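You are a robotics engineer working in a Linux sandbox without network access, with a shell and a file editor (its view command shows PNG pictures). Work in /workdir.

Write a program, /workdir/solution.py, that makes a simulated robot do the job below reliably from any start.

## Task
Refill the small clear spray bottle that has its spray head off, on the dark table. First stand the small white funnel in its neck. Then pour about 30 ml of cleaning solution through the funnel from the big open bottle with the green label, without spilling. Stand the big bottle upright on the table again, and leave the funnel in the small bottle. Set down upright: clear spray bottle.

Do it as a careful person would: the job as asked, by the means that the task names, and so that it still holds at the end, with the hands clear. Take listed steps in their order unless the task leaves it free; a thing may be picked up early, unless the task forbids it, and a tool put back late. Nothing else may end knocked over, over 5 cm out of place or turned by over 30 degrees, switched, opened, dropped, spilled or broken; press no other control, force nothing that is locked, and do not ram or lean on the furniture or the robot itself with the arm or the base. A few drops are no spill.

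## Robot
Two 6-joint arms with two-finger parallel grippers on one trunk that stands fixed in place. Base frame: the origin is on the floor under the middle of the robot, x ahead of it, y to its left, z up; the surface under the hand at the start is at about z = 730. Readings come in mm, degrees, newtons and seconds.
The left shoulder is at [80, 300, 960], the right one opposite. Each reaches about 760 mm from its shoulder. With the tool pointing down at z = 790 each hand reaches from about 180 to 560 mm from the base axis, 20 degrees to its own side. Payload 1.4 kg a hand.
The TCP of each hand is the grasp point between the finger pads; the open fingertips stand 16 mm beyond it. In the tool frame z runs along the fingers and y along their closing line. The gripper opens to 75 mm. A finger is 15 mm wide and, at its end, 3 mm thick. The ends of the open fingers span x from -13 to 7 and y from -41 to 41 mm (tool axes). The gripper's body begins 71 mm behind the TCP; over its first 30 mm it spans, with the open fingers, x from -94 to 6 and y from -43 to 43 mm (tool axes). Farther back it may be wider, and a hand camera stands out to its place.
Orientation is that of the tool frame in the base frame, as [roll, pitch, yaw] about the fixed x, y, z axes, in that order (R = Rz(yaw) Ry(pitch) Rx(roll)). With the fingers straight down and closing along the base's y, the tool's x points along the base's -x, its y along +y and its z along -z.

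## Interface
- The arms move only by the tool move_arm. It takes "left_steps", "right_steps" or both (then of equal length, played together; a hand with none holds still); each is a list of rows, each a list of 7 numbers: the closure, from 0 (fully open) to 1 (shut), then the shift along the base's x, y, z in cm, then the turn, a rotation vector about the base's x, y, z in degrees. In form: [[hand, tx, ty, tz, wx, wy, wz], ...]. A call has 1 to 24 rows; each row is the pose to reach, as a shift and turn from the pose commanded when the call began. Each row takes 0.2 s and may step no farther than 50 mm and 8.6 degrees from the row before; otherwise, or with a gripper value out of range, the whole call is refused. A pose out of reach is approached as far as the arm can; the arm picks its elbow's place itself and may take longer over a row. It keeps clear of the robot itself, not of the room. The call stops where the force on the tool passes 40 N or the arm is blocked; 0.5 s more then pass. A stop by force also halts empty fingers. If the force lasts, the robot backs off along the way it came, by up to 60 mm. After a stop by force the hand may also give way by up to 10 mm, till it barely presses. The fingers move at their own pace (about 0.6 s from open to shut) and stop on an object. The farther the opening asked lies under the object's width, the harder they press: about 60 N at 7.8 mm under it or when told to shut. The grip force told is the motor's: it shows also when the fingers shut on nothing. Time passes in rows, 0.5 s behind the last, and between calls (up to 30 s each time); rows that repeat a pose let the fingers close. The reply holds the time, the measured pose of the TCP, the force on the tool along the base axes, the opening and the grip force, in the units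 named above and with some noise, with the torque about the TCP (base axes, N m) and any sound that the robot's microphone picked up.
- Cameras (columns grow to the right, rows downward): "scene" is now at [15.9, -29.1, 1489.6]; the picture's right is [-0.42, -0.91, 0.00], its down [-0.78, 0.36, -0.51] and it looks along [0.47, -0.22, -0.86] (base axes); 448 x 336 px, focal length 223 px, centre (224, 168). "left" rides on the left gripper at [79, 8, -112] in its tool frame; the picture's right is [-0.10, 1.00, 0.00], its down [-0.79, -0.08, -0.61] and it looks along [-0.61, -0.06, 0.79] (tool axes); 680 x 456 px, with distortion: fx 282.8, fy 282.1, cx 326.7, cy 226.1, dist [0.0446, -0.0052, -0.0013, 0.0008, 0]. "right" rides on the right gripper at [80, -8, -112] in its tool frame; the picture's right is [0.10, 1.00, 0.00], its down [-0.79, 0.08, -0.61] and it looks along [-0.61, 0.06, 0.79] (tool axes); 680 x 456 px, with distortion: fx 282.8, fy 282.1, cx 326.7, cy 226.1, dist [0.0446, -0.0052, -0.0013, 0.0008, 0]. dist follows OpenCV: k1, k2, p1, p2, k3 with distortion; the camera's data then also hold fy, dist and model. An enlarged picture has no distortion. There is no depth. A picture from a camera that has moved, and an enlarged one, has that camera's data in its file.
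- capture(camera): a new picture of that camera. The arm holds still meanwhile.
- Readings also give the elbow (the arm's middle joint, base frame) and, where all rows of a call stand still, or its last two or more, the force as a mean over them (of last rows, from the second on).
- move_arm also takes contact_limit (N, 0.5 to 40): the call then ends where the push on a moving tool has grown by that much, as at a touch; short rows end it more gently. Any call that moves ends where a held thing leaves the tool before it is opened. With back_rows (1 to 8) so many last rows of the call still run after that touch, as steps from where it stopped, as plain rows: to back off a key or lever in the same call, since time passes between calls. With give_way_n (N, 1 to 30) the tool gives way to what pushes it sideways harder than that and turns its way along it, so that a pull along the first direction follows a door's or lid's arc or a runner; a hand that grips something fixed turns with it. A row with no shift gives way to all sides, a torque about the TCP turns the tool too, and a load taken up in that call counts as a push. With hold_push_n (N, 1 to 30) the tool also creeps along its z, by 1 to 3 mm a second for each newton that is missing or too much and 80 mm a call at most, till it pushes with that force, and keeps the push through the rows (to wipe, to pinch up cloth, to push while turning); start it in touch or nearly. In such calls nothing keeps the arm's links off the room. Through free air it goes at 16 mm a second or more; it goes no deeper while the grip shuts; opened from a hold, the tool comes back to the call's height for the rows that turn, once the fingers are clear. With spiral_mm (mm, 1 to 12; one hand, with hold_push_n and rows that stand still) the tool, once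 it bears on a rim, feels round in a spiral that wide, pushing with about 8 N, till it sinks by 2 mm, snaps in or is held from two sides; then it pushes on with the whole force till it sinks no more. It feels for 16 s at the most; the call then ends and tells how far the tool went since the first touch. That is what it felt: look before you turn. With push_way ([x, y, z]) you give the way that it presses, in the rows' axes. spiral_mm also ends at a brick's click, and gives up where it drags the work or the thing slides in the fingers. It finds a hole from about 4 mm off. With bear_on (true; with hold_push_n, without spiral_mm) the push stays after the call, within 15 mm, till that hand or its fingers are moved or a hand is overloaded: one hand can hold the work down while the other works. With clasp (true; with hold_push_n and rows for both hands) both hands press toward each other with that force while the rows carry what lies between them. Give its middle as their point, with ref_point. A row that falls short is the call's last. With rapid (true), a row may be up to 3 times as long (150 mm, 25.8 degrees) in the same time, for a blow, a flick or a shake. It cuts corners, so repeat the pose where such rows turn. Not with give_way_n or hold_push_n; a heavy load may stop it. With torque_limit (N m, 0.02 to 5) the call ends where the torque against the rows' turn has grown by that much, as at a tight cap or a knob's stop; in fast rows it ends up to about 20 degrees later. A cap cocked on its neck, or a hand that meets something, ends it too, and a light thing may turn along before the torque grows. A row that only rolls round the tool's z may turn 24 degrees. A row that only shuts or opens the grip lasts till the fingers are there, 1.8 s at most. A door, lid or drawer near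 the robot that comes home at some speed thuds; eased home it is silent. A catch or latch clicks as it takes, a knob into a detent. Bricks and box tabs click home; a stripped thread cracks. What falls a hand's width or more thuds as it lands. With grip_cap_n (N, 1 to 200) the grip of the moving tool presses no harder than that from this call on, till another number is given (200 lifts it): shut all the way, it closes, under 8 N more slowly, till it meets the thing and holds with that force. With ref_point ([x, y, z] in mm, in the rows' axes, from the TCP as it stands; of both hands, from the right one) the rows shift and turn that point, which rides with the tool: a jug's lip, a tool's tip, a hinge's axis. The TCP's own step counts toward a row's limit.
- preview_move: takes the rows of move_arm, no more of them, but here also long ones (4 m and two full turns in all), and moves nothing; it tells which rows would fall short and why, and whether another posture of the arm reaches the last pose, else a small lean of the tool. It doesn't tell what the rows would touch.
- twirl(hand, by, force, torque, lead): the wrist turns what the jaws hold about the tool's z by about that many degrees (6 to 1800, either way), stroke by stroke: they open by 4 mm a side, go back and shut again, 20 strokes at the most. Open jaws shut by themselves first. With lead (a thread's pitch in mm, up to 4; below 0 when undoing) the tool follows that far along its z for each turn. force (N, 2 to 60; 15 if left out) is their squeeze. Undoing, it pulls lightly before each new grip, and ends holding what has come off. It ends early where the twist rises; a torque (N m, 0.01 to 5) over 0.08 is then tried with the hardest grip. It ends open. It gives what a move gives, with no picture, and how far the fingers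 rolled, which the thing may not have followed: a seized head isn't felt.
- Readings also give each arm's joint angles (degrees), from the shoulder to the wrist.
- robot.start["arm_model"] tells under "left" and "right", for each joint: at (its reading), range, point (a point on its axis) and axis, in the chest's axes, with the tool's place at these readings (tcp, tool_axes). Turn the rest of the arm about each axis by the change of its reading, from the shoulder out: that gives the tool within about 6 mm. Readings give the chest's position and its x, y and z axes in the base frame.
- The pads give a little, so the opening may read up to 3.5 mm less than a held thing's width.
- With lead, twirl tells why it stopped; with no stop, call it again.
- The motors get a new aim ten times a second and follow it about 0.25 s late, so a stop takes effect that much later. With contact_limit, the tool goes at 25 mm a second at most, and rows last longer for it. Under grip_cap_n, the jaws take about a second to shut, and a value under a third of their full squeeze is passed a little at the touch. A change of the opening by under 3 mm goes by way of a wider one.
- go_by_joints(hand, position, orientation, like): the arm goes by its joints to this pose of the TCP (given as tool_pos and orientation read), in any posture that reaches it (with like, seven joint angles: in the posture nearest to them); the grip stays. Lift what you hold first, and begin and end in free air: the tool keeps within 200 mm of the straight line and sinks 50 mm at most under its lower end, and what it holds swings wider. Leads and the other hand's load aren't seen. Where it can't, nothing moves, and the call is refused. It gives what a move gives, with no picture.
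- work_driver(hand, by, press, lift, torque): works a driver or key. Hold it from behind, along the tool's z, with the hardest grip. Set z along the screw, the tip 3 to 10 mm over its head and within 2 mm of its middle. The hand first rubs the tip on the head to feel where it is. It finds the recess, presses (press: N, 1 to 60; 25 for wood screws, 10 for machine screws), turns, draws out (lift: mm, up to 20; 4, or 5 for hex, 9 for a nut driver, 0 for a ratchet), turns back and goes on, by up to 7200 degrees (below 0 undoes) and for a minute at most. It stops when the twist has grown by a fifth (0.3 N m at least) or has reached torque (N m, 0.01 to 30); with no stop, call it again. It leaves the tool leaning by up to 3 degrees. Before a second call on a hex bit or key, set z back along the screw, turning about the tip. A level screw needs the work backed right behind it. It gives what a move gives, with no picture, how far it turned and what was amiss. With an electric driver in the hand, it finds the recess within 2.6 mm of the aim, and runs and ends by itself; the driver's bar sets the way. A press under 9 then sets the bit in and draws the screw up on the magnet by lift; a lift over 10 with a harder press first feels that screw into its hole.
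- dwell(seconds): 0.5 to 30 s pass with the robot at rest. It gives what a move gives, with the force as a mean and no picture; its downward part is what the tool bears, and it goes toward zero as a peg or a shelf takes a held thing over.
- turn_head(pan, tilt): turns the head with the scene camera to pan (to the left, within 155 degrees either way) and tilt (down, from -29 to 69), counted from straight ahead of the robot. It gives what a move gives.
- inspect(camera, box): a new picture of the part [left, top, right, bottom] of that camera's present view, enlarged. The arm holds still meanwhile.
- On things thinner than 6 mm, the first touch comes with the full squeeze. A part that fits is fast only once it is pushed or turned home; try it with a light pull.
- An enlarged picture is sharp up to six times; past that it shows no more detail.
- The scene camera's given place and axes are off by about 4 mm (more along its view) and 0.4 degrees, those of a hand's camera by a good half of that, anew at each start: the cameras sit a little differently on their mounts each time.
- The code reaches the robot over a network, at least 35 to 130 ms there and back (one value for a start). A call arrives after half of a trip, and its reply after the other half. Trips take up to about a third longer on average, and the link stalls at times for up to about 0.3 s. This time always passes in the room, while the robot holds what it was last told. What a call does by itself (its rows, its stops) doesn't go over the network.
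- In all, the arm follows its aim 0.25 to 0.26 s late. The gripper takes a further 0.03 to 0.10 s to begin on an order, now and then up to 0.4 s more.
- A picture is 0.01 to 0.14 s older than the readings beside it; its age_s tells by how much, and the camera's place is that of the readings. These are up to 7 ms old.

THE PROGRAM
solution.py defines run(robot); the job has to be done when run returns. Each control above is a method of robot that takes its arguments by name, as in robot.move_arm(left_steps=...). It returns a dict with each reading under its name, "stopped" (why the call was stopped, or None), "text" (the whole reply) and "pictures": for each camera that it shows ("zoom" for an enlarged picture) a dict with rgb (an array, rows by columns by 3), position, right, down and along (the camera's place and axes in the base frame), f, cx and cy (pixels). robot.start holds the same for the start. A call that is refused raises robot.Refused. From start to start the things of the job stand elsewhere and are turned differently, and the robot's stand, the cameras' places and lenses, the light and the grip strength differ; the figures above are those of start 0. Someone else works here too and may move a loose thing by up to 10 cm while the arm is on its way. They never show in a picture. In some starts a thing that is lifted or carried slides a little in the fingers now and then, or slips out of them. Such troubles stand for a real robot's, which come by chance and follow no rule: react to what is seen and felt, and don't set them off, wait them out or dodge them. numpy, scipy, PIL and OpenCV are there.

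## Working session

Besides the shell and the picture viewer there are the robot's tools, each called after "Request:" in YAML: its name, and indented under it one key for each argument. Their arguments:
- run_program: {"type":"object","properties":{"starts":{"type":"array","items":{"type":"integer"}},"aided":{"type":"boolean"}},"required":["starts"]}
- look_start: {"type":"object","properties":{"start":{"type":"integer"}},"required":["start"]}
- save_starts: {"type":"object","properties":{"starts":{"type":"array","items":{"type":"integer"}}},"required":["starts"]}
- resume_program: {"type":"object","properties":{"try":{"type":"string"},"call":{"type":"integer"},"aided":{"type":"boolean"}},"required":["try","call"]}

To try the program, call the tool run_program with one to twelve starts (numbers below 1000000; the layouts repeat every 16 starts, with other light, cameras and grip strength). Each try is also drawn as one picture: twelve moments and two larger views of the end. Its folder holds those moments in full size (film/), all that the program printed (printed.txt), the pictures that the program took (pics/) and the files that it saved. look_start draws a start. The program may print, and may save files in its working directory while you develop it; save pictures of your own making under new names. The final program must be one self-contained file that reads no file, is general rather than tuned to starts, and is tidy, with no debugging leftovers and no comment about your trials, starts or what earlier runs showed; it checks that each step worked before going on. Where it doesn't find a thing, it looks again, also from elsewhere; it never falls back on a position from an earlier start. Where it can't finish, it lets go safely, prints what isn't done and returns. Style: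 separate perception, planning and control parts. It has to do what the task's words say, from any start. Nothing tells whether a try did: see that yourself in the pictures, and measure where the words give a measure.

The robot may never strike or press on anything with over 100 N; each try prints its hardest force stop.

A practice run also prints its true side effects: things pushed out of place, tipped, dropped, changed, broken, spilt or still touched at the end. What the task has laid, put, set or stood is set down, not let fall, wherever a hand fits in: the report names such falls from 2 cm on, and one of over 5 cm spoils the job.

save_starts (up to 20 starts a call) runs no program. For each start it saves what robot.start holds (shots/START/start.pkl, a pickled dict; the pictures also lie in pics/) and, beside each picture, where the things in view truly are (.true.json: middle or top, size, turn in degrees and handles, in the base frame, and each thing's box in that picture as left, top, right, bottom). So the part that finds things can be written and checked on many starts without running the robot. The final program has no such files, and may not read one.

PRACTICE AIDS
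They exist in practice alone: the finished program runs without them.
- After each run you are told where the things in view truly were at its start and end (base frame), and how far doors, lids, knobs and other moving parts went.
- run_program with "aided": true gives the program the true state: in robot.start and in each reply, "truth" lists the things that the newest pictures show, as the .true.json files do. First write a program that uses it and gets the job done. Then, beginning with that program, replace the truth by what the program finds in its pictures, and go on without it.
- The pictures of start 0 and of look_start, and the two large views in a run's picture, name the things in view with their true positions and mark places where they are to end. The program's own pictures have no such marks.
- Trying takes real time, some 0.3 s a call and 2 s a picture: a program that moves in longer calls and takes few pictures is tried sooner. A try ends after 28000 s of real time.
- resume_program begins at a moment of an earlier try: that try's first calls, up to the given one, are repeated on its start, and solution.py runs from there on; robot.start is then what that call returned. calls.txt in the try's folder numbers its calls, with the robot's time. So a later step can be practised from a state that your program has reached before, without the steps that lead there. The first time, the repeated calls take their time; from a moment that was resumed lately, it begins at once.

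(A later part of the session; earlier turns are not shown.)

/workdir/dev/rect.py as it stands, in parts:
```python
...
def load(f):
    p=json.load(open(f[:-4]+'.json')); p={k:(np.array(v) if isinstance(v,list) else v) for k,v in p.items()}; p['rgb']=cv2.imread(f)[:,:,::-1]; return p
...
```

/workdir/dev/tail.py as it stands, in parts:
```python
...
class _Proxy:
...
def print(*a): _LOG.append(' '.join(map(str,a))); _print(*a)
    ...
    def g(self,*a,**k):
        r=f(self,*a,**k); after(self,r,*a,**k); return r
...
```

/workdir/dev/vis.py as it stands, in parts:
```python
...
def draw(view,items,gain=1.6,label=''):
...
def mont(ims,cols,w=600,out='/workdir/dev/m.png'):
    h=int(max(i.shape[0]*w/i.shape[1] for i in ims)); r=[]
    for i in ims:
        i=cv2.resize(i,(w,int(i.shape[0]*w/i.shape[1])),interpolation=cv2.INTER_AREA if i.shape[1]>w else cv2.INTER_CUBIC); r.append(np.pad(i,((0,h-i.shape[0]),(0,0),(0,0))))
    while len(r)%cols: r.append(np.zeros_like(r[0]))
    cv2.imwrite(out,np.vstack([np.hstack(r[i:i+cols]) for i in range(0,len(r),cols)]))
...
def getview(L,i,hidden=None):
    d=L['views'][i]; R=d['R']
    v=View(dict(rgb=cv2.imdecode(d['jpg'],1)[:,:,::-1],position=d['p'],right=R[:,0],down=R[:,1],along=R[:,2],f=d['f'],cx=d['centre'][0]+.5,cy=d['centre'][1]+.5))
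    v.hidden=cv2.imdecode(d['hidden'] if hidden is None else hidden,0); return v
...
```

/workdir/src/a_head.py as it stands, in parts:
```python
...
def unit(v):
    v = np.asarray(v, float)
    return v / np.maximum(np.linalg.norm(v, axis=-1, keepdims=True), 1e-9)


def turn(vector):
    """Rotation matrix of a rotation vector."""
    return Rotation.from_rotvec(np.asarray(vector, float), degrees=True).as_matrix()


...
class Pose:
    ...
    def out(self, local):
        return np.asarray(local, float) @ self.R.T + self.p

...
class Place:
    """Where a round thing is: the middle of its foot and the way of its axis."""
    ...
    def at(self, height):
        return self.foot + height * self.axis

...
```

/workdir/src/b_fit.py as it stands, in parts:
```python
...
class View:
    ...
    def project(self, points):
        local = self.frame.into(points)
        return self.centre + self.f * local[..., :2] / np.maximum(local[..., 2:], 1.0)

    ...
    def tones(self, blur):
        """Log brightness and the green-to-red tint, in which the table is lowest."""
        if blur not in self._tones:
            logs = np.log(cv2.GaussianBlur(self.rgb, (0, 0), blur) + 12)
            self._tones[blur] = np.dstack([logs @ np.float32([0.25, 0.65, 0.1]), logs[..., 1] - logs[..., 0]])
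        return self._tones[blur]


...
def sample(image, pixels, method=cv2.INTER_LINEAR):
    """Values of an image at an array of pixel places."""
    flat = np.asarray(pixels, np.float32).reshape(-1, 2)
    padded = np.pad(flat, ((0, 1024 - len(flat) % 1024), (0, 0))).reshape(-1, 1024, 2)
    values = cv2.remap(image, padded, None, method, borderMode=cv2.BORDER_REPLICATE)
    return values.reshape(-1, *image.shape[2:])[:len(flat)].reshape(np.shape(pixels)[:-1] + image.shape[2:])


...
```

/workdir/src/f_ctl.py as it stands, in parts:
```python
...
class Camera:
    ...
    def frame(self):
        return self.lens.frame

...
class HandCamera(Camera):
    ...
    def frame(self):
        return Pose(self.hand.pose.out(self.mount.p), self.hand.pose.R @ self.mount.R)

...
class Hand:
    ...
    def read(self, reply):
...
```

```bash
cd /workdir && sed -n 236,445p src/g_job.py; cat dev/tail.py
```

```text
        funnel = hand.check_load(view, strict)
        FUNNEL.hide(view, funnel)
        return funnel, locate(view, SMALL, small, reach, lean)

    def face_neck(self, hand, seatings):
        """Goes above the spray bottle with a heading in which no glare lies behind it. Returns its place."""
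        def look(seating):
            self.travel(hand, seating.posture)
            return self.funnel_and_bottle(hand, self.scene.place_of(SMALL), 40, 4.0, strict=True)[1]

        tried = []
        for seating in seatings:
            if len(tried) < 3 and all(angle_between(heading(seating.how), heading(other.how)) > 40 for other, _ in tried):
                tried.append((seating, look(seating)))
                if tried[-1][1].good and tried[-1][1].match > 0.84:
                    break
        seating, sighting = max(tried, key=lambda pair: pair[1].match)
        sighting = sighting if seating is tried[-1][0] else look(seating)
        if not sighting.good:
            raise Trouble("the spray bottle isn't where it was")
        return sighting.place

    def insert_funnel(self, hand, small):
        """Lowers the held funnel's spout into the neck, aiming a little differently after each miss."""
        above = hand.pose_for(Place(small.at(SMALL.height + 20), small.axis))
        drift = hand.drift(above, small.axis)
        hand.go(above.shifted(drift), 45)
        small, ahead = Place(small.foot + drift, small.axis), unit(np.cross(hand.pose.R[:, 1], UP))
        for offset in SPOUT_AIMS:
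            if self.thread_spout(hand, small, offset * ahead):
                return
            tip = upright_frame(small, SMALL.height).into(hand.load_place().foot)
            hand.go(hand.pose.shifted((14 - tip[2]) * small.axis), 20, learn=False)
        raise Trouble("the funnel won't go into the neck")

    def thread_spout(self, hand, small, offset):
        """Creeps down with a look after each step. Gives up where the hand stalls or the bottle yields."""
        heights, places = [], []
        for _ in range(30):
            funnel, sighting = self.funnel_and_bottle(hand, small, 8 if places else 14, 0.6)
            if sighting.seen < 0.1 or sighting.match < 0.5:
                return False
            small, mouth = sighting.place, upright_frame(sighting.place, SMALL.height)
            tip = mouth.into(funnel.foot)
            heights, places = heights + [hand.pose.p[2]], places + [small]
            stalled = len(heights) > 2 and heights[-3] - heights[-1] < 1.0 and tip[2] < 7
            inside, to_seat = tip[2] < -3 and np.linalg.norm(tip[:2]) < 3.5, tip[2] + SMALL.height - SEAT
            if inside and to_seat < (12 if stalled else 4.5):
                return True
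            yields = angle_between(small.axis, places[0].axis) > 1.6 or np.linalg.norm(mouth.p - places[-2:][0].at(SMALL.height)) > 2.3
            if stalled or (not inside and (tip[2] < -3 or (yields and tip[2] < 4))):
                return False
            miss = mouth.out([0, 0, tip[2]]) + (0 if inside else offset) - funnel.foot
            descent = min(7, to_seat - 1) if inside else np.clip(0.3 * tip[2], 2, 5)
            if not inside and tip[2] < 5 and np.linalg.norm(miss) > 2.6:
                if tip[2] < 1.5:
                    return False
                descent, heights = 0.0, []
            hand.creep(0.5 * miss - descent * small.axis)
        return False

    # ---- The pour ----

    def fill(self):
        plan = self.plan(plan_filling)
        if plan is None:
            raise Impasse("no hand can pour from the solution bottle")
        side, pick, pour, lookout = plan
        hand = self.hands[side]
        watcher = self.rig.other(hand)
        self.calibrate(hand)
        self.travel(watcher, lookout.posture)
        ready = self.scene.place_of(READY)
        watched = watcher.camera.sight(READY, ready, 15 + 0.12 * np.linalg.norm(ready.foot - watcher.camera.frame().p))
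        self.take_big(hand, pick)
        rim = self.bring_to_funnel(hand, pour)
        self.pour(hand, pour.how, rim, self.gauge(watcher, watched))
        self.put_back(hand)

    def take_big(self, hand, pick):
        big = self.approach(hand, BIG, pick, BIG_APPROACH, (4.0, 1.5, 3.0))
        self.grasp(hand, BIG, big, BIG_FORCE, pick.postures[-1])
        hand.load.weight = BIG_WEIGHT
        for step, speed in zip(BIG_LIFT, (30, 70, 90)):
            hand.go(pick.how.pose(big, *step), speed)
        hand.check_load(strict=False)

    def bring_to_funnel(self, hand, pour):
        """Brings the bottle's lip over the funnel. Returns the funnel's rim as this hand finds it."""
        self.travel(hand, pour.posture)
        load, ready, reach = hand.load, self.scene.place_of(READY), 40
        for _ in range(3):
            big = hand.check_load()
            view = hand.camera.zoom(READY.surface(ready), 0.8 * reach + 3)
            BIG.hide(view, big, 2.0)
            sighting = locate(view, READY, ready, reach)
            if not sighting.good:
                raise Trouble("the spray bottle isn't where it was")
            ready, reach = sighting.place, 10
            bottle, funnel = fit_apart(view, ready)
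            rim = Pose(funnel.place.at(READY.height), upright_frame(bottle.place).R)
            peek = pour.how.peek(load.held, rim)
            if np.linalg.norm(peek.p - hand.pose.p) < 6:
                break
            hand.go(peek, 50)
        rim = rim.shifted(hand.drift(pour.how.pose(load.held, rim, 80), rim.R[:, 2]))
        for pose in pour.how.entry(load.held, rim):
            load.way_back += (hand.pose,)
            hand.go(pose, 60)
        hand.check_load(strict=False)
        return rim

    def gauge(self, watcher, watched):
        """A function that measures the spray bottle's content, which has to stand where it was watched."""
        ready = watcher.camera.sight(READY, watched, 10)
        if np.any(np.abs(watcher.camera.frame().into([ready.at(64), watched.at(64)]).T @ [1, -1]) > (6, 6, 20)):
            raise Trouble("the spray bottle has been moved")
        points = np.vstack([READY.surface(ready), ready.at(165)])
        first = watcher.camera.zoom(points, 8)
        gauge = Gauge(first, fit_apart(first, ready)[0].place)
        return lambda: millilitres(gauge.level(watcher.camera.zoom(points, 8)))

    def pour(self, hand, pour, rim, content):
        """Pours in one go or more, and measures after each when the funnel has run dry."""
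        tilt = 70.0
        for steepest in range(86, 94):
            tilt = self.tip_over(hand, pour, rim, content, tilt, steepest)
            hand.go(pour.pose(hand.load.held, rim, tilt - 9), 150, learn=False)
            self.rig.wait(3.0)
            self.poured = content() or self.poured
            if self.poured >= ENOUGH_ML:
                return
            hand.check_load(strict=False)
            tilt = max(tilt - 5.0, 68.0)
        raise Impasse("too little runs out of the solution bottle")

    def tip_over(self, hand, pour, rim, content, tilt, steepest):
        """Tips the bottle on little by little, till the level and its rise tell that it is enough or the bottle slides."""
        marks = [(self.rig.time, self.poured)]
        while True:
            rate, amount = trend(marks[-4:])
            if amount + AFTERFLOW * rate >= WANTED_ML or tilt >= steepest + (3 if rate > 1 else 0):
                return tilt
            tilt += np.clip(0.38 + 0.14 * (FLOW - rate), 0, 0.7) if self.poured > 0 else 1.0
            hand.go(pour.pose(hand.load.held, rim, tilt), 30, learn=tilt < 76)
            if hand.notice_slide():
                return tilt
            self.poured = max(self.poured, content())
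            marks.append((self.rig.time, self.poured))

    # ---- The whole ----

    def undone(self):
        """What is still to be done, as far as is known."""
        seated = self.scene is not None and self.scene.place_of(READY) is not None
        standing_up = self.scene is not None and self.scene.place_of(BIG) is not None and self.holder() is None
        checks = ((seated, "the funnel isn't seen in the spray bottle"),
                  (self.poured >= ENOUGH_ML, f"only {self.poured:.0f} ml have been poured"),
                  (standing_up, "the solution bottle isn't seen standing free on the table"))
        return [text for done, text in checks if not done]

    def next_step(self):
        """Looks round and does the next thing. Returns whether all is done."""
        if self.room is None:
            self.raise_hands()
        else:
            self.clear_hands()
        self.survey()
        if self.scene.place_of(READY) is None:
            self.seat_funnel()
        elif self.poured < ENOUGH_ML:
            self.fill()
        else:
            return True
        return False

    def let_go(self):
        hand = self.holder()
        if hand and hand.holds():
            self.put_back(hand)
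        if self.room is not None:
            self.clear_hands()
        return True

    def persist(self, action, attempts):
        """Repeats an action till it tells that it is through. Returns whether it got there."""
        while attempts > 0:
            try:
                if action():
                    return True
                attempts -= 1
            except (Trouble, self.robot.Refused) as trouble:
                print(f"Trouble: {trouble}.")
                attempts -= getattr(trouble, "attempts", 1)
                self.shunned += tuple(hand.pose for hand in self.hands.values())
                self.least_gap -= 4.0 * isinstance(trouble, Impasse)
        return False


def run(robot):
    job = Job(robot)
    if job.persist(job.next_step, ATTEMPTS):
        print(f"Done: the funnel stands in the spray bottle, which holds about {job.poured:.0f} ml.")
    else:
        job.persist(job.let_go, 3)
        print(f"Not done: {'; '.join(job.undone()) or 'the end could not be checked'}.")


# ---- dev instrumentation ----
import pickle as _pk, time as _time, traceback as _tb, json as _json
np.set_printoptions(suppress=True,precision=1,linewidth=200)
_FITS=[]; _CALLS=[]; _TRUTH={}; _NOW=[0.0]; _VIEWS=[]
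def _pack(view):
    if not hasattr(view,'_id'):
        view._id=len(_VIEWS)
        _VIEWS.append(dict(jpg=cv2.imencode('.jpg',view.rgb[:,:,::-1].astype('u1'),[cv2.IMWRITE_JPEG_QUALITY,96,cv2.IMWRITE_JPEG_SAMPLING_FACTOR,cv2.IMWRITE_JPEG_SAMPLING_FACTOR_444])[1],p=view.frame.p,R=view.frame.R,f=view.f,centre=view.centre,call=len(_CALLS),t=_NOW[0],cam=_CALLS[-1][1].get('camera') if _CALLS else None))
    _VIEWS[view._id]['hidden']=cv2.imencode('.png',view.hidden)[1]
    return view._id
_fit=fit
def fit(view,shape,start,prior,*a,**k):
    r=_fit(view,shape,start,prior,*a,**k)
    _FITS.append(dict(view=_pack(view),hidden=cv2.imencode('.png',view.hidden)[1],shape=shape.name,tips=getattr(shape,'points',None),start=(start.foot,start.axis),prior=(prior.foot,prior.axis),a=a,k=k,foot=r.place.foot,axis=r.place.axis,seen=r.seen,match=r.match,truth=dict(_TRUTH)))
    return r
_masked=Rig.masked
def _z(self,*a,**k):
    v=_masked(self,*a,**k); _pack(v); return v
Rig.masked=_z
class _Proxy:
    def __init__(s,r): s._r=r; s.start=r.start; s.Refused=r.Refused; s._see(r.start)
    def _see(s,r):
        _NOW[0]=r.get('t',_NOW[0])
        for t in r.get('truth',[]): _TRUTH[t['name']]=t
    def __getattr__(s,n):
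        def call(**k):
            r=getattr(s._r,n)(**k); s._see(r)
            _CALLS.append((n,k,{a:b for a,b in r.items() if a!='pictures'}))
            extra=[l for l in r['text'].split('\n') if not l.startswith(('left_','right_','chest','head','t:','taken')) and 'joints allow' not in l and 'times; it has' not in l]
            if extra or r['stopped']: print('   [%d %s]'%(len(_CALLS),n),r['stopped'],extra)
            return r
        return call
_LOG=[]; _print=print
def print(*a): _LOG.append(' '.join(map(str,a))); _print(*a)
def dbg(*a): _LOG.append(' '.join(map(str,['%5.1f #%d f%d v%d'%(_NOW[0],len(_CALLS),len(_FITS),len(_VIEWS))]+[round(float(x),2) if isinstance(x,(float,np.floating)) else x for x in a])))
def truth(n):
    t=_TRUTH.get({'F':'small white funnel','S':'white-topped spray bottle','B':'solution bottle'}[n]); return t and {k:v for k,v in t.items() if k not in('name','size')}
def _tr(n):
    t=truth(n); return '' if not t else '%s%s t%d'%(n,[int(x) for x in t['centre']],t['tilt'])
def _wrap(cls,name,after):
    f=getattr(cls,name)
    def g(self,*a,**k):
        r=f(self,*a,**k); after(self,r,*a,**k); return r
    setattr(cls,name,g)
def _pl(p): return '%s %s'%(p.foot,np.degrees(p.axis[:2]))
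def _sm(): return 's%.2f m%.2f'%(_FITS[-1]['seen'],max(f['match'] for f in _FITS[-3:]))+(' (rigid %.2f cone %.2f body %.2f)'%tuple(f['match'] for f in _FITS[-3:]) if "bottle's body" in _FITS[-1]['shape'] else '')
_K={'funnel':'F','solution bottle':'B'}
_wrap(Job,'survey',lambda s,r: dbg('survey',[(a.name,b.foot[:2].round().tolist()) for a,b in s.scene.things]))
_wrap(Camera,'sight',lambda s,r,shape,*a: dbg('sight',s.name,shape.name,_pl(r),_sm(),_tr(_K.get(shape.name,'S'))))
_wrap(Hand,"check_load",lambda s,r,*a,**k: dbg('held',s.load.held.at(57 if s.load.shape is FUNNEL else 78),np.degrees(s.load.held.axis),_sm(),'open',s.opening,s.grip_force,'| at',r.at(s.load.shape.height/2),'t%.1f'%angle_between(r.axis,UP),_tr(_K[s.load.shape.name])))
_wrap(Job,"funnel_and_bottle",lambda s,r,*a,**k: dbg('tip',upright_frame(r[1].place,94).into(r[0].foot),'a%.1f'%(upright_frame(r[1].place,94).into(r[0].foot)@unit(np.cross(a[0].pose.R[:,1],UP))),'small',_pl(r[1].place),_sm(),_tr('S')))
_wrap(Hand,'go',lambda s,r,pose,*a,**k: np.linalg.norm(s.pose.p-pose.p)>7 and dbg('   go err',s.pose.p-pose.p,turn_vector(s.pose.R@pose.R.T)))
_wrap(Gauge,'level',lambda s,r,v: dbg('level',r,_tr('B')))
_wrap(Job,'bring_to_funnel',lambda s,r,h,p: dbg('rim',r.p,np.degrees(r.R[:2,2]),_tr('F'),'centre-rim',h.load_place().at(78)-r.p))
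_wrap(HandCamera,'calibrate',lambda s,r: dbg('calibrate',s.calibrated,s.mount.p,_sm()))
_wrap(Job,'travel',lambda s,r,h,q: dbg('travel',h.side,h.pose.p,'lag',h.joints-q))
def _how(c):
    if not isinstance(c,Choice): return c
    return '%.0f %s'%(c.score,str(c.how if not isinstance(c.how,tuple) else c.how[2:] or c.how).replace('np.int64',''))
_wrap(Job,'plan',lambda s,r,f,*a: dbg('plan',r and [_how(c) for c in r]))
_wrap(Job,'move_origin',lambda s,r,l,m: dbg('move origin','%.0f'%m.score,m.how))
class _Replay:
    """Serves the first calls from an earlier try's log (for resume_program)."""
    def __init__(s,r,run,n):
        import glob
        d='/workdir/runs/'+run; L=_pk.load(open(d+'/log.pkl','rb'))
        def pic(f): p=_json.load(open(f[:-4]+'.json')); p['rgb']=cv2.imread(f)[:,:,::-1]; return p
        s._r=r; s.Refused=r.Refused; s.start=dict(L['start'],pictures={c:pic(d+'/pics/000_%s.png'%c) for c in('left','right','scene')})
        s._calls=L['calls'][:n]; s._pics=sorted(glob.glob(d+'/pics/*_zoom.png')); s._pic=pic; s._aims={}
    def __getattr__(s,n):
        if not s._calls: return getattr(s._r,n)
        def call(**k):
            name,kk,r=s._calls.pop(0); assert name==n,(name,n,len(s._calls)); r=dict(r,pictures={})
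            if n=='inspect': r['pictures']['zoom']=s._pic(s._pics.pop(0))
            for side,h in _RIG[0].hands.items():
                a=s._aims.setdefault(side,h.aim)
                if side+'_steps' in kk:
                    row=kk[side+'_steps'][-1]; s._aims[side]=Pose(a.p+10*np.array(row[1:4]),turn(row[4:])@a.R)
                if not s._calls:
                    assert n=='inspect'
                    print('replayed; aim off by',np.linalg.norm(h.aim.p-s._aims[side].p).round(2)); h.aim=s._aims[side]
            return r
        return call
_RIG=[]; _wrap(Rig,'__init__',lambda s,r,*a: _RIG.append(s))
_run=run
def run(robot):
    t0=_time.time()
    if 'REPLAY' in globals(): robot=_Replay(robot,*REPLAY)
    try: _run(_Proxy(robot))
    except SystemError: pass
    except Exception: print(_tb.format_exc())
    _pk.dump(dict(fits=_FITS,views=_VIEWS,calls=_CALLS,truth=_TRUTH,start={a:b for a,b in robot.start.items() if a!='pictures'}),open('log.pkl','wb'))
    open('log.txt','w').write('\n'.join(_LOG)+'\n')
    print('real %.0f cpu %.0f'%(_time.time()-t0,_time.process_time()))
```

```bash
cd /workdir && cat dev/vis.py dev/sf.py dev/lg.sh dev/t45.py dev/ed.py; grep -n "held" runs/037_start124/log.txt | sed -n 1,200p | grep -v " F\[" | cut -c1-200 | head -50
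```

```text
import json,pickle,glob,os,sys,time
exec(''.join(open(f).read() for f in sorted(glob.glob('/workdir/src/[a-y]_*.py'))))
np.set_printoptions(suppress=True,precision=2,linewidth=200)
def loadpic(f):
    p=json.load(open(f[:-4]+'.json')); p['rgb']=cv2.imread(f)[:,:,::-1]; return p
def draw(view,items,gain=1.6,label=''):
    im=np.clip(view.rgb[:,:,::-1]*gain,0,255).astype('u1').copy()
    im[view.hidden>0]=im[view.hidden>0]//2+np.uint8([40,0,0])
    for shape,place,col in items:
        P,N=shape.outline(view,place)
        for u in view.project(P):
            if np.abs(u).max()<3000: cv2.circle(im,(int(u[0]*16),int(u[1]*16)),14,col,-1,cv2.LINE_AA,4)
    cv2.putText(im,label,(3,14),0,0.5,(0,255,255),1)
    return im
def mont(ims,cols,w=600,out='/workdir/dev/m.png'):
    h=int(max(i.shape[0]*w/i.shape[1] for i in ims)); r=[]
    for i in ims:
        i=cv2.resize(i,(w,int(i.shape[0]*w/i.shape[1])),interpolation=cv2.INTER_AREA if i.shape[1]>w else cv2.INTER_CUBIC); r.append(np.pad(i,((0,h-i.shape[0]),(0,0),(0,0))))
    while len(r)%cols: r.append(np.zeros_like(r[0]))
    cv2.imwrite(out,np.vstack([np.hstack(r[i:i+cols]) for i in range(0,len(r),cols)]))
SH={s.name:s for s in list(globals().values()) if isinstance(s,Shape)}
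def loadlog(run):
    a=str(run).split(':'); d=glob.glob(f'/workdir/runs/{int(a[0]):03d}_start'+(a[1] if a[1:] else '*'))[0]; return pickle.load(open(d+'/log.pkl','rb'))
def getview(L,i,hidden=None):
    d=L['views'][i]; R=d['R']
    v=View(dict(rgb=cv2.imdecode(d['jpg'],1)[:,:,::-1],position=d['p'],right=R[:,0],down=R[:,1],along=R[:,2],f=d['f'],cx=d['centre'][0]+.5,cy=d['centre'][1]+.5))
    v.hidden=cv2.imdecode(d['hidden'] if hidden is None else hidden,0); return v
def fitshape(F):
    if F['shape']=='fingertips':
        s=Fingertips.__new__(Fingertips); s.points=F['tips']; s.place=Place(s.points.mean(0),UP); return s
    return SH[F['shape']]
def showfits(L,idx,gain=1.5):
    ims=[]
    for i in idx:
        F=L['fits'][i]; v=getview(L,F['view'],F['hidden'])
        ims.append(draw(v,[(fitshape(F),Place(F['foot'],F['axis']),(0,0,255))],gain,'f%d v%d t%.0f seen %.2f match %.2f'%(i,F['view'],L['views'][F['view']]['t'],F['seen'],F['match'])))
    return ims
# sf.py run cols width idx...  : show fits (idx) or views (vN)
exec(open('/workdir/dev/vis.py').read())
L=loadlog(sys.argv[1]); ims=[]
for a in sys.argv[4:]:
    if a[0]=='v':
        v=getview(L,int(a[1:])); v.hidden[:]=0; ims.append(draw(v,[],1.3,a+' t%.0f'%L['views'][int(a[1:])]['t']))
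    else: ims+=showfits(L,[int(a)])
mont(ims,int(sys.argv[2]),int(sys.argv[3]))
#!/bin/bash
# lg.sh folder : short log (no insertion/pour detail)
grep -v " held \| tip \| level \| travel \|calibrate" /workdir/runs/$1/log.txt | sed 's/np.float64//g; s/, pad=([^)]*)//g; s/ bottle//g; s/ f[0-9]* v/ v/' | cut -c1-${2:-170}
echo "tips: $(grep -c ' tip ' /workdir/runs/$1/log.txt) levels: $(grep ' level ' /workdir/runs/$1/log.txt | awk '{printf "%s/%s ",$6,$NF}')"
exec(open('/workdir/dev/vis.py').read())
for d in sorted(glob.glob('/workdir/runs/0[234]*_start*')):
    n=int(os.path.basename(d)[:3])
    if n<int(sys.argv[1]) or n in(29,30,31,32) or not os.path.exists(d+'/log.pkl'): continue
    L=pickle.load(open(d+'/log.pkl','rb')); rows=[]
    for f in L['fits']:
        B=f['truth'].get('solution bottle'); F=f['truth'].get('small white funnel')
        if f['shape']=='solution bottle' and B and F and B['tilt']>76 and f['a'][-1]==2.5:
            way=unit(f['axis']*[1,1,0]); t=np.radians(B['tilt']); ax=way*np.sin(t)+UP*np.cos(t); dn=way*np.cos(t)-UP*np.sin(t)
            lip=np.array(B['centre'])+78*ax+10.4*dn-(np.array(F['centre'])+30*UP)
            rows.append((lip@way,lip@np.cross(UP,way),lip[2],angle_between(f['axis'],UP)-B['tilt']))
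    if rows:
        r=np.array(rows); hold=[l for l in open(d+'/log.txt') if 'Pour(' in l][-1]
        import re
        print(os.path.basename(d),len(r),'along %.0f..%.0f  side %.0f..%.0f  height %.0f..%.0f  tilt err %.1f'%(r[:,0].min(),r[:,0].max(),r[:,1].min(),r[:,1].max(),r[:,2].min(),r[:,2].max(),r[:,3].mean()),re.findall(r'pitch=(\d+), height=(\d+)',hold),re.findall(r'skew=(-?\d+)',hold))
print(B)
def sub(f,a,b,n=1):
    f=f if '/' in f else __import__('glob').glob('/workdir/src/%s_*.py'%f)[0]
    s=open(f).read(); assert a in s,(f,a); open(f,'w').write(s.replace(a,b) if n==0 else s.replace(a,b,n))
def cut(f,a,b,new):
    f=f if '/' in f else __import__('glob').glob('/workdir/src/%s_*.py'%f)[0]
    s=open(f).read(); i=s.index(a); j=s.index(b,i) if b else len(s); open(f,'w').write(s[:i]+new+s[j:])
68:194.5 #110 f284 v42 held [-3.2 -0.5  0.1] [-52.8  -1.  -22.2] s0.37 m0.83 open 62.2 49.6 | at [535.  295.7 797.8] t4.3 B[528, 298, 808] t0
69:200.3 #114 f292 v43 held [-14.5  -0.5  -4.2] [-52.4   0.3 -23.2] s0.74 m0.54 open 61.7 45.2 | at [486.8 296.  956.6] t2.7 B[478, 298, 952] t1
71:209.1 #117 f294 v44 held [-14.5  -0.5  -4.2] [-52.6   0.3 -22.7] s0.39 m0.83 open 61.7 45.1 | at [459.  -14.3 924.4] t61.3 B[443, -16, 922] t60
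72:211.4 #120 f303 v46 held [-14.6  -0.6  -3.6] [-52.7   0.3 -22.5] s0.39 m0.87 open 61.7 45.4 | at [450.1 -20.9 910.9] t61.3 B[434, -22, 908] t60
73:216.4 #124 f312 v48 held [-14.7  -0.3  -1.4] [-53.5   0.6 -20.4] s0.39 m0.88 open 61.7 44.6 | at [402.1  42.2 888.1] t72.0 B[385, 40, 890] t68
76:218.5 #128 f321 v51 held [-14.5   0.3  -3.1] [-53.8   0.4 -19.8] s0.39 m0.93 open 61.7 45.4 | at [399.1  43.8 882.6] t72.5 B[383, 41, 883] t68
78:219.8 #131 f323 v53 held [-14.6   0.3  -3. ] [-53.8   0.5 -19.7] s0.39 m0.93 open 61.7 44.6 | at [400.9  43.9 884.9] t73.1 B[384, 40, 886] t68
80:221.4 #134 f325 v55 held [-14.6   0.3  -3.1] [-53.8   0.5 -19.8] s0.39 m0.88 open 61.7 45.2 | at [401.6  43.9 884.6] t73.7 B[384, 40, 886] t69
82:222.9 #137 f327 v57 held [-14.6   0.3  -3.2] [-53.7   0.5 -19.9] s0.39 m0.91 open 61.7 44.9 | at [402.2  44.7 883.2] t74.9 B[385, 41, 885] t70
84:224.3 #140 f329 v59 held [-14.6   0.4  -3.2] [-53.9   0.7 -19.5] s0.39 m0.91 open 61.7 45.4 | at [402.9  44.1 884. ] t76.3 B[386, 41, 885] t71
86:225.8 #143 f331 v61 held [-14.6   0.4  -3.2] [-53.8   0.6 -19.7] s0.40 m0.87 open 61.7 45.4 | at [402.5  44.2 884.4] t77.3 B[386, 41, 886] t72
88:227.3 #146 f333 v63 held [-14.6   0.4  -3.1] [-53.8   0.6 -19.6] s0.40 m0.87 open 61.7 45.4 | at [403.1  44.1 884.7] t78.5 B[386, 41, 886] t73
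90:228.5 #149 f335 v65 held [-14.6   0.4  -3.1] [-53.8   0.6 -19.6] s0.40 m0.86 open 61.7 45.6 | at [403.   44.4 885. ] t79.3 B[386, 41, 887] t74
92:230.1 #152 f337 v67 held [-14.6   0.4  -3.3] [-53.8   0.7 -19.6] s0.40 m0.86 open 61.7 45.5 | at [403.5  44.9 885.7] t80.2 B[386, 41, 888] t75
94:231.6 #155 f339 v69 held [-14.6   0.4  -3.3] [-53.8   0.6 -19.7] s0.39 m0.84 open 61.7 45.2 | at [403.7  44.7 887. ] t81.3 B[387, 41, 889] t76
96:233.1 #158 f341 v71 held [-14.6   0.4  -3.3] [-53.8   0.7 -19.6] s0.40 m0.85 open 61.7 45.0 | at [403.3  45.2 886.9] t82.3 B[386, 42, 889] t77
98:234.6 #161 f343 v73 held [-14.6   0.4  -3.1] [-53.8   0.6 -19.6] s0.40 m0.85 open 61.7 45.2 | at [403.2  44.8 887.7] t83.4 B[386, 41, 890] t78
100:235.9 #164 f345 v75 held [-14.6   0.4  -3.2] [-53.8   0.6 -19.6] s0.40 m0.85 open 61.7 45.2 | at [403.1  44.8 888. ] t84.3 B[386, 41, 890] t79
102:237.5 #167 f347 v77 held [-14.6   0.4  -3.3] [-53.8   0.6 -19.6] s0.40 m0.84 open 61.7 45.1 | at [403.3  44.8 889.8] t85.1 B[387, 41, 892] t80
104:238.9 #170 f349 v79 held [-14.8   0.   -0.9] [-53.8   1.  -19.7] s0.40 m0.83 open 61.7 45.4 | at [403.2  43.5 888.1] t86.3 B[387, 42, 893] t81
106:240.2 #173 f351 v81 held [-14.6   0.4  -3.2] [-53.8   0.6 -19.6] s0.40 m0.84 open 61.7 44.6 | at [403.2  44.2 891.4] t86.9 B[387, 41, 894] t82
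108:241.6 #176 f353 v83 held [-14.6   0.3  -3.2] [-53.8   0.6 -19.6] s0.40 m0.84 open 61.7 44.9 | at [403.3  44.7 891.4] t87.5 B[387, 41, 894] t82
110:242.9 #179 f355 v85 held [-14.6   0.3  -3.3] [-53.8   0.6 -19.6] s0.40 m0.85 open 61.7 45.0 | at [403.4  44.7 891.4] t87.5 B[387, 41, 894] t82
113:248.1 #184 f357 v88 held [-14.6   0.4  -3.1] [-53.8   0.6 -19.7] s0.40 m0.86 open 61.7 44.9 | at [402.2  44.  883.9] t79.1 B[387, 42, 886] t74
114:250.2 #186 f359 v89 held [-14.6   0.3  -3.1] [-53.8   0.5 -19.8] s0.40 m0.87 open 61.7 45.0 | at [403.8  42.5 886.5] t82.5 B[387, 39, 889] t78
116:251.5 #189 f361 v91 held [-14.6   0.3  -3.1] [-53.8   0.5 -19.8] s0.40 m0.87 open 61.7 44.8 | at [403.8  42.5 888.2] t83.4 B[387, 39, 891] t78
118:252.9 #192 f363 v93 held [-14.6   0.3  -3. ] [-53.8   0.5 -19.7] s0.40 m0.87 open 61.7 44.7 | at [403.6  42.3 886.2] t84.1 B[387, 39, 889] t79
120:254.2 #195 f365 v95 held [-14.6   0.3  -3.3] [-53.8   0.6 -19.8] s0.39 m0.87 open 61.7 45.1 | at [404.5  43.2 888.8] t84.7 B[388, 40, 891] t80
122:255.5 #198 f367 v97 held [-14.6   0.3  -3.2] [-53.8   0.6 -19.7] s0.39 m0.86 open 61.7 44.6 | at [404.8  43.1 889.7] t85.5 B[388, 39, 892] t80
124:256.8 #201 f369 v99 held [-14.6   0.3  -3.2] [-53.8   0.6 -19.7] s0.40 m0.86 open 61.7 45.1 | at [403.5  42.5 890. ] t86.1 B[387, 39, 893] t81
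126:258.1 #204 f371 v101 held [-14.6   0.3  -3.1] [-53.8   0.5 -19.7] s0.40 m0.87 open 61.7 44.8 | at [403.6  42.8 890.9] t86.9 B[387, 39, 894] t82
128:259.5 #207 f373 v103 held [-14.6   0.3  -3.4] [-53.8   0.5 -19.8] s0.39 m0.87 open 61.7 44.9 | at [404.2  42.9 891.7] t87.4 B[388, 40, 894] t82
130:260.8 #210 f375 v105 held [-14.6   0.3  -3.7] [-53.7   0.5 -19.9] s0.39 m0.86 open 61.7 44.7 | at [404.2  42.6 893.4] t88.2 B[388, 39, 896] t83
133:271.1 #217 f377 v108 held [-14.6   0.   -3.4] [-53.8   0.3 -19.8] s0.39 m0.85 open 61.7 45.1 | at [449.7 -19.8 912.5] t64.0 B[433, -21, 911] t60
135:281.1 #220 f379 v109 held [-16.   -0.5  -1.6] [-52.5   0.5 -23. ] s0.38 m0.86 open 61.5 42.6 | at [487.3 307.9 963.3] t1.5 B[475, 309, 959] t5
136:284.9 #222 f381 v110 held [-16.   -0.5  -1.4] [-52.6   0.6 -22.8] s0.38 m0.86 open 61.5 43.5 | at [535.1 297.2 838. ] t2.4 B[523, 300, 834] t4
165:   [274 move_arm] stopped in row 10 (right hand): the held thing left the tool; the commanded pose is now the measured one ['stopped in row 10 (right hand): the held thing left the tool; the comma
186:<run_path>.Trouble: the right arm was stopped (stopped in row 10 (right hand): the held thing left the tool; the commanded pose is now the measured one)
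```

```bash
cd /workdir && python3 dev/sf.py 37:124 3 520 283 284 285 291 293 311
```

```text
(no output)
```

View /workdir/dev/m.png

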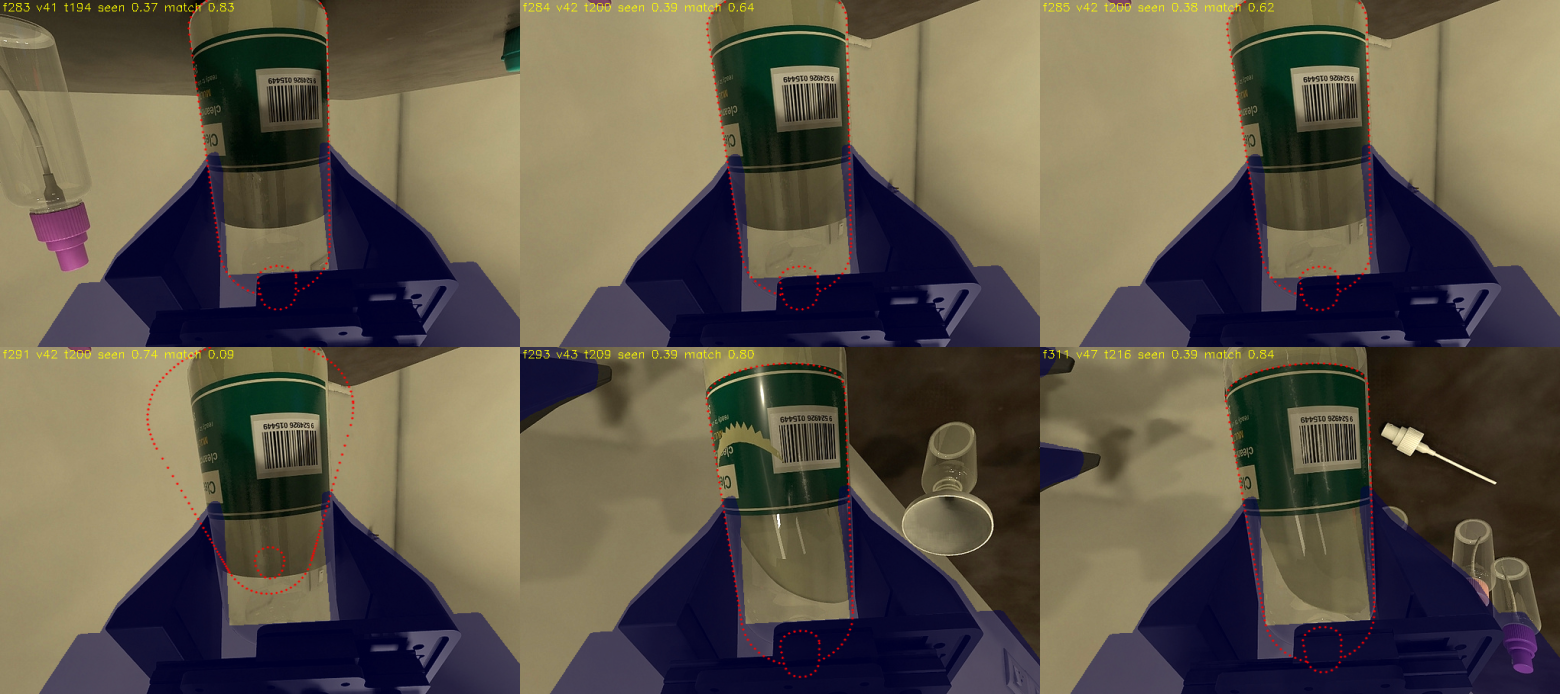

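```bash
cd /workdir && cat > dev/t46.py <<'EOF'
exec(open('/workdir/dev/vis.py').read())
H=np.arange(0,130,0.25)
for d in sorted(glob.glob('/workdir/runs/03[3-7]_start*')):
    if not os.path.exists(d+'/log.pkl'): continue
    L=pickle.load(open(d+'/log.pkl','rb')); out=[]; done=set()
    for f in L['fits'][::-1]:
        if f['shape']!='solution bottle' or f['seen']<0.75 or f['match']<0.6 or f['view'] in done or L['views'][f['view']]['cam']=='scene': continue
        v=getview(L,f['view'],f['hidden']); pl=Place(f['foot'],f['axis'])
        if np.linalg.norm(v.frame.p-pl.at(50))>260: continue
        done.add(f['view'])
        near=-unit(np.cross(np.cross(pl.axis,pl.foot-v.frame.p),pl.axis))
        sp=turn(np.arange(-50,51,4)[:,None]*pl.axis)@near
        px=v.project(pl.foot+32*sp+H[:,None,None]*pl.axis)
        t=np.percentile(sample(v.tones(0.8),px)[...,1],70,axis=1)
        base=np.median(t[H>90]); g=t>(base+np.percentile(t,85))/2
        if g.any(): out.append('%.1f-%.1f (%.2f/%.2f)'%(H[g].min(),H[g].max(),base,np.percentile(t,85)))
    print(os.path.basename(d),out[:4])
EOF
python3 dev/t46.py
```

```text
033_start80 ['16.0-66.8 (-0.10/0.52)', '17.0-68.0 (-0.10/0.85)']
033_start81 []
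033_start84 ['15.0-65.5 (-0.07/0.73)', '0.0-65.2 (-0.07/0.79)']
033_start85 []
033_start87 ['14.8-62.0 (-0.05/0.79)', '0.0-66.0 (-0.05/0.84)']
033_start90 ['15.0-66.0 (-0.07/0.32)', '0.0-67.2 (-0.07/0.58)']
033_start94 ['16.0-67.0 (-0.05/0.80)', '0.0-67.2 (-0.04/0.99)']
033_start95 []
034_start81 []
034_start85 ['6.2-129.8 (-0.05/-0.05)', '0.0-129.8 (-0.05/-0.05)']
034_start94 ['15.8-66.8 (-0.04/0.81)', '0.0-67.2 (-0.04/0.97)']
034_start95 []
035_start102 ['16.0-66.5 (-0.04/0.83)', '0.0-67.0 (-0.04/0.88)']
035_start105 ['0.0-95.2 (-0.08/-0.07)']
035_start107 []
035_start108 ['15.8-66.8 (-0.05/0.64)', '17.5-68.2 (-0.04/0.82)']
035_start111 []
035_start97 []
035_start98 ['15.2-66.0 (-0.08/0.38)', '15.5-66.2 (-0.08/0.36)', '15.5-66.5 (-0.08/0.33)', '15.2-66.2 (-0.08/0.32)']
035_start99 ['16.0-64.2 (-0.05/0.55)', '0.0-67.2 (-0.05/0.76)']
036_start116 []
036_start123 []
037_start117 ['4.2-129.5 (-0.03/-0.02)', '0.0-128.8 (-0.03/-0.02)']
037_start124 []
```

```bash
cd /workdir && cat > dev/t47.py <<'EOF'
exec(open('/workdir/dev/vis.py').read())
ims=[]
for d in sorted(glob.glob('/workdir/runs/03[3-7]_start*')):
    if not os.path.exists(d+'/log.pkl'): continue
    L=pickle.load(open(d+'/log.pkl','rb'))
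    c=[i for i,f in enumerate(L['fits']) if f['shape']=='solution bottle' and tuple(f['a'])==(4,6,2.5)]
    if len(c)>2:
        f=L['fits'][c[1]]; v=getview(L,f['view']); v.hidden[:]=0
        ims.append(draw(v,[],1.2,os.path.basename(d))[:,130:-130] if v.size[0]>500 else draw(v,[],1.2,os.path.basename(d)))
        cv2.putText(ims[-1],os.path.basename(d),(3,20),0,0.7,(0,255,255),2)
print(len(ims)); mont(ims,8,230)
EOF
python3 dev/t47.py
```

```text
Traceback (most recent call last):
  File "/workdir/dev/t47.py", line 6, in <module>
    c=[i for i,f in enumerate(L['fits']) if f['shape']=='solution bottle' and tuple(f['a'])==(4,6,2.5)]
                                                                              ^^^^^^^^^^^^^^^^^^^^^^^^
ValueError: The truth value of an array with more than one element is ambiguous. Use a.any() or a.all()
```

View /workdir/dev/m.png

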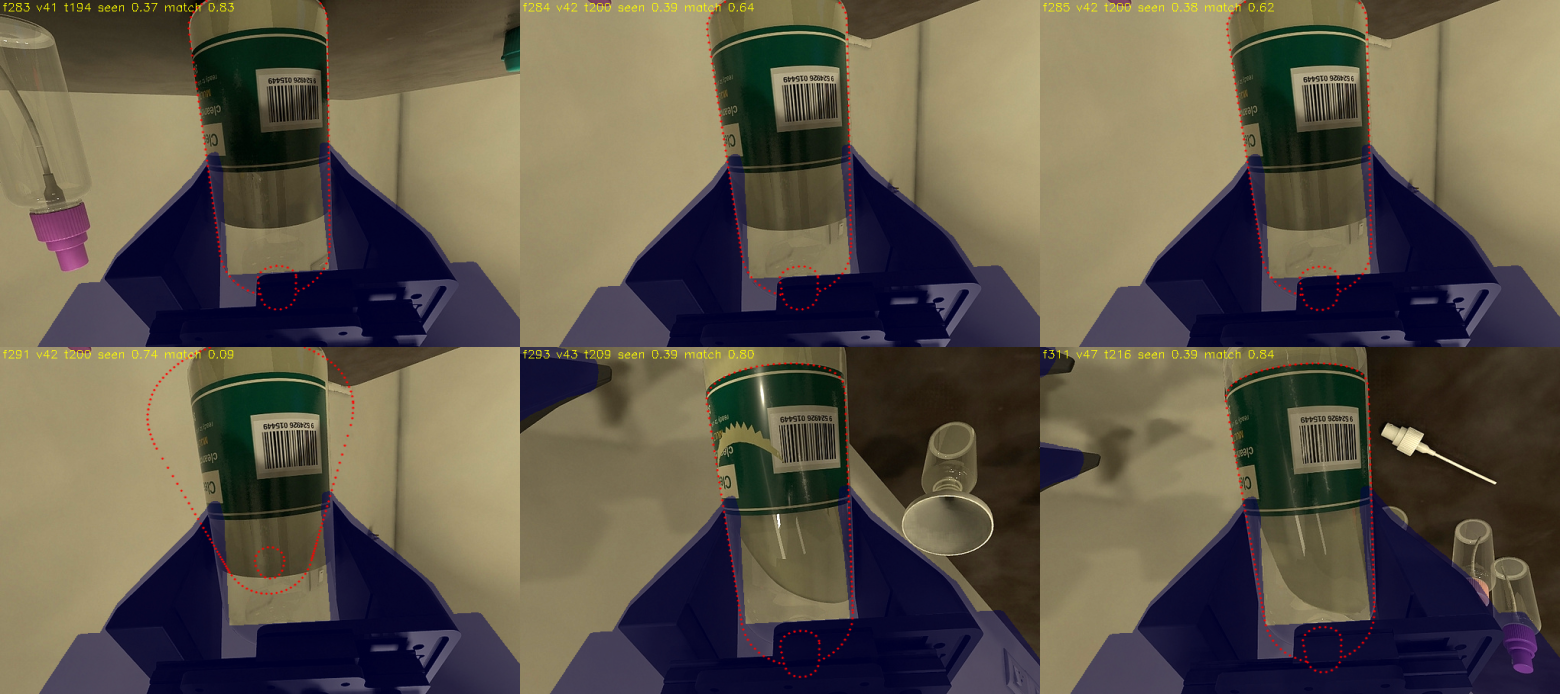

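```bash
cd /workdir && sed -i "s/tuple(f\['a'\])==(4,6,2.5)/str(tuple(f['a']))=='(4, 6, 2.5)'/" dev/t47.py && python3 dev/t47.py
```

```text
20
```

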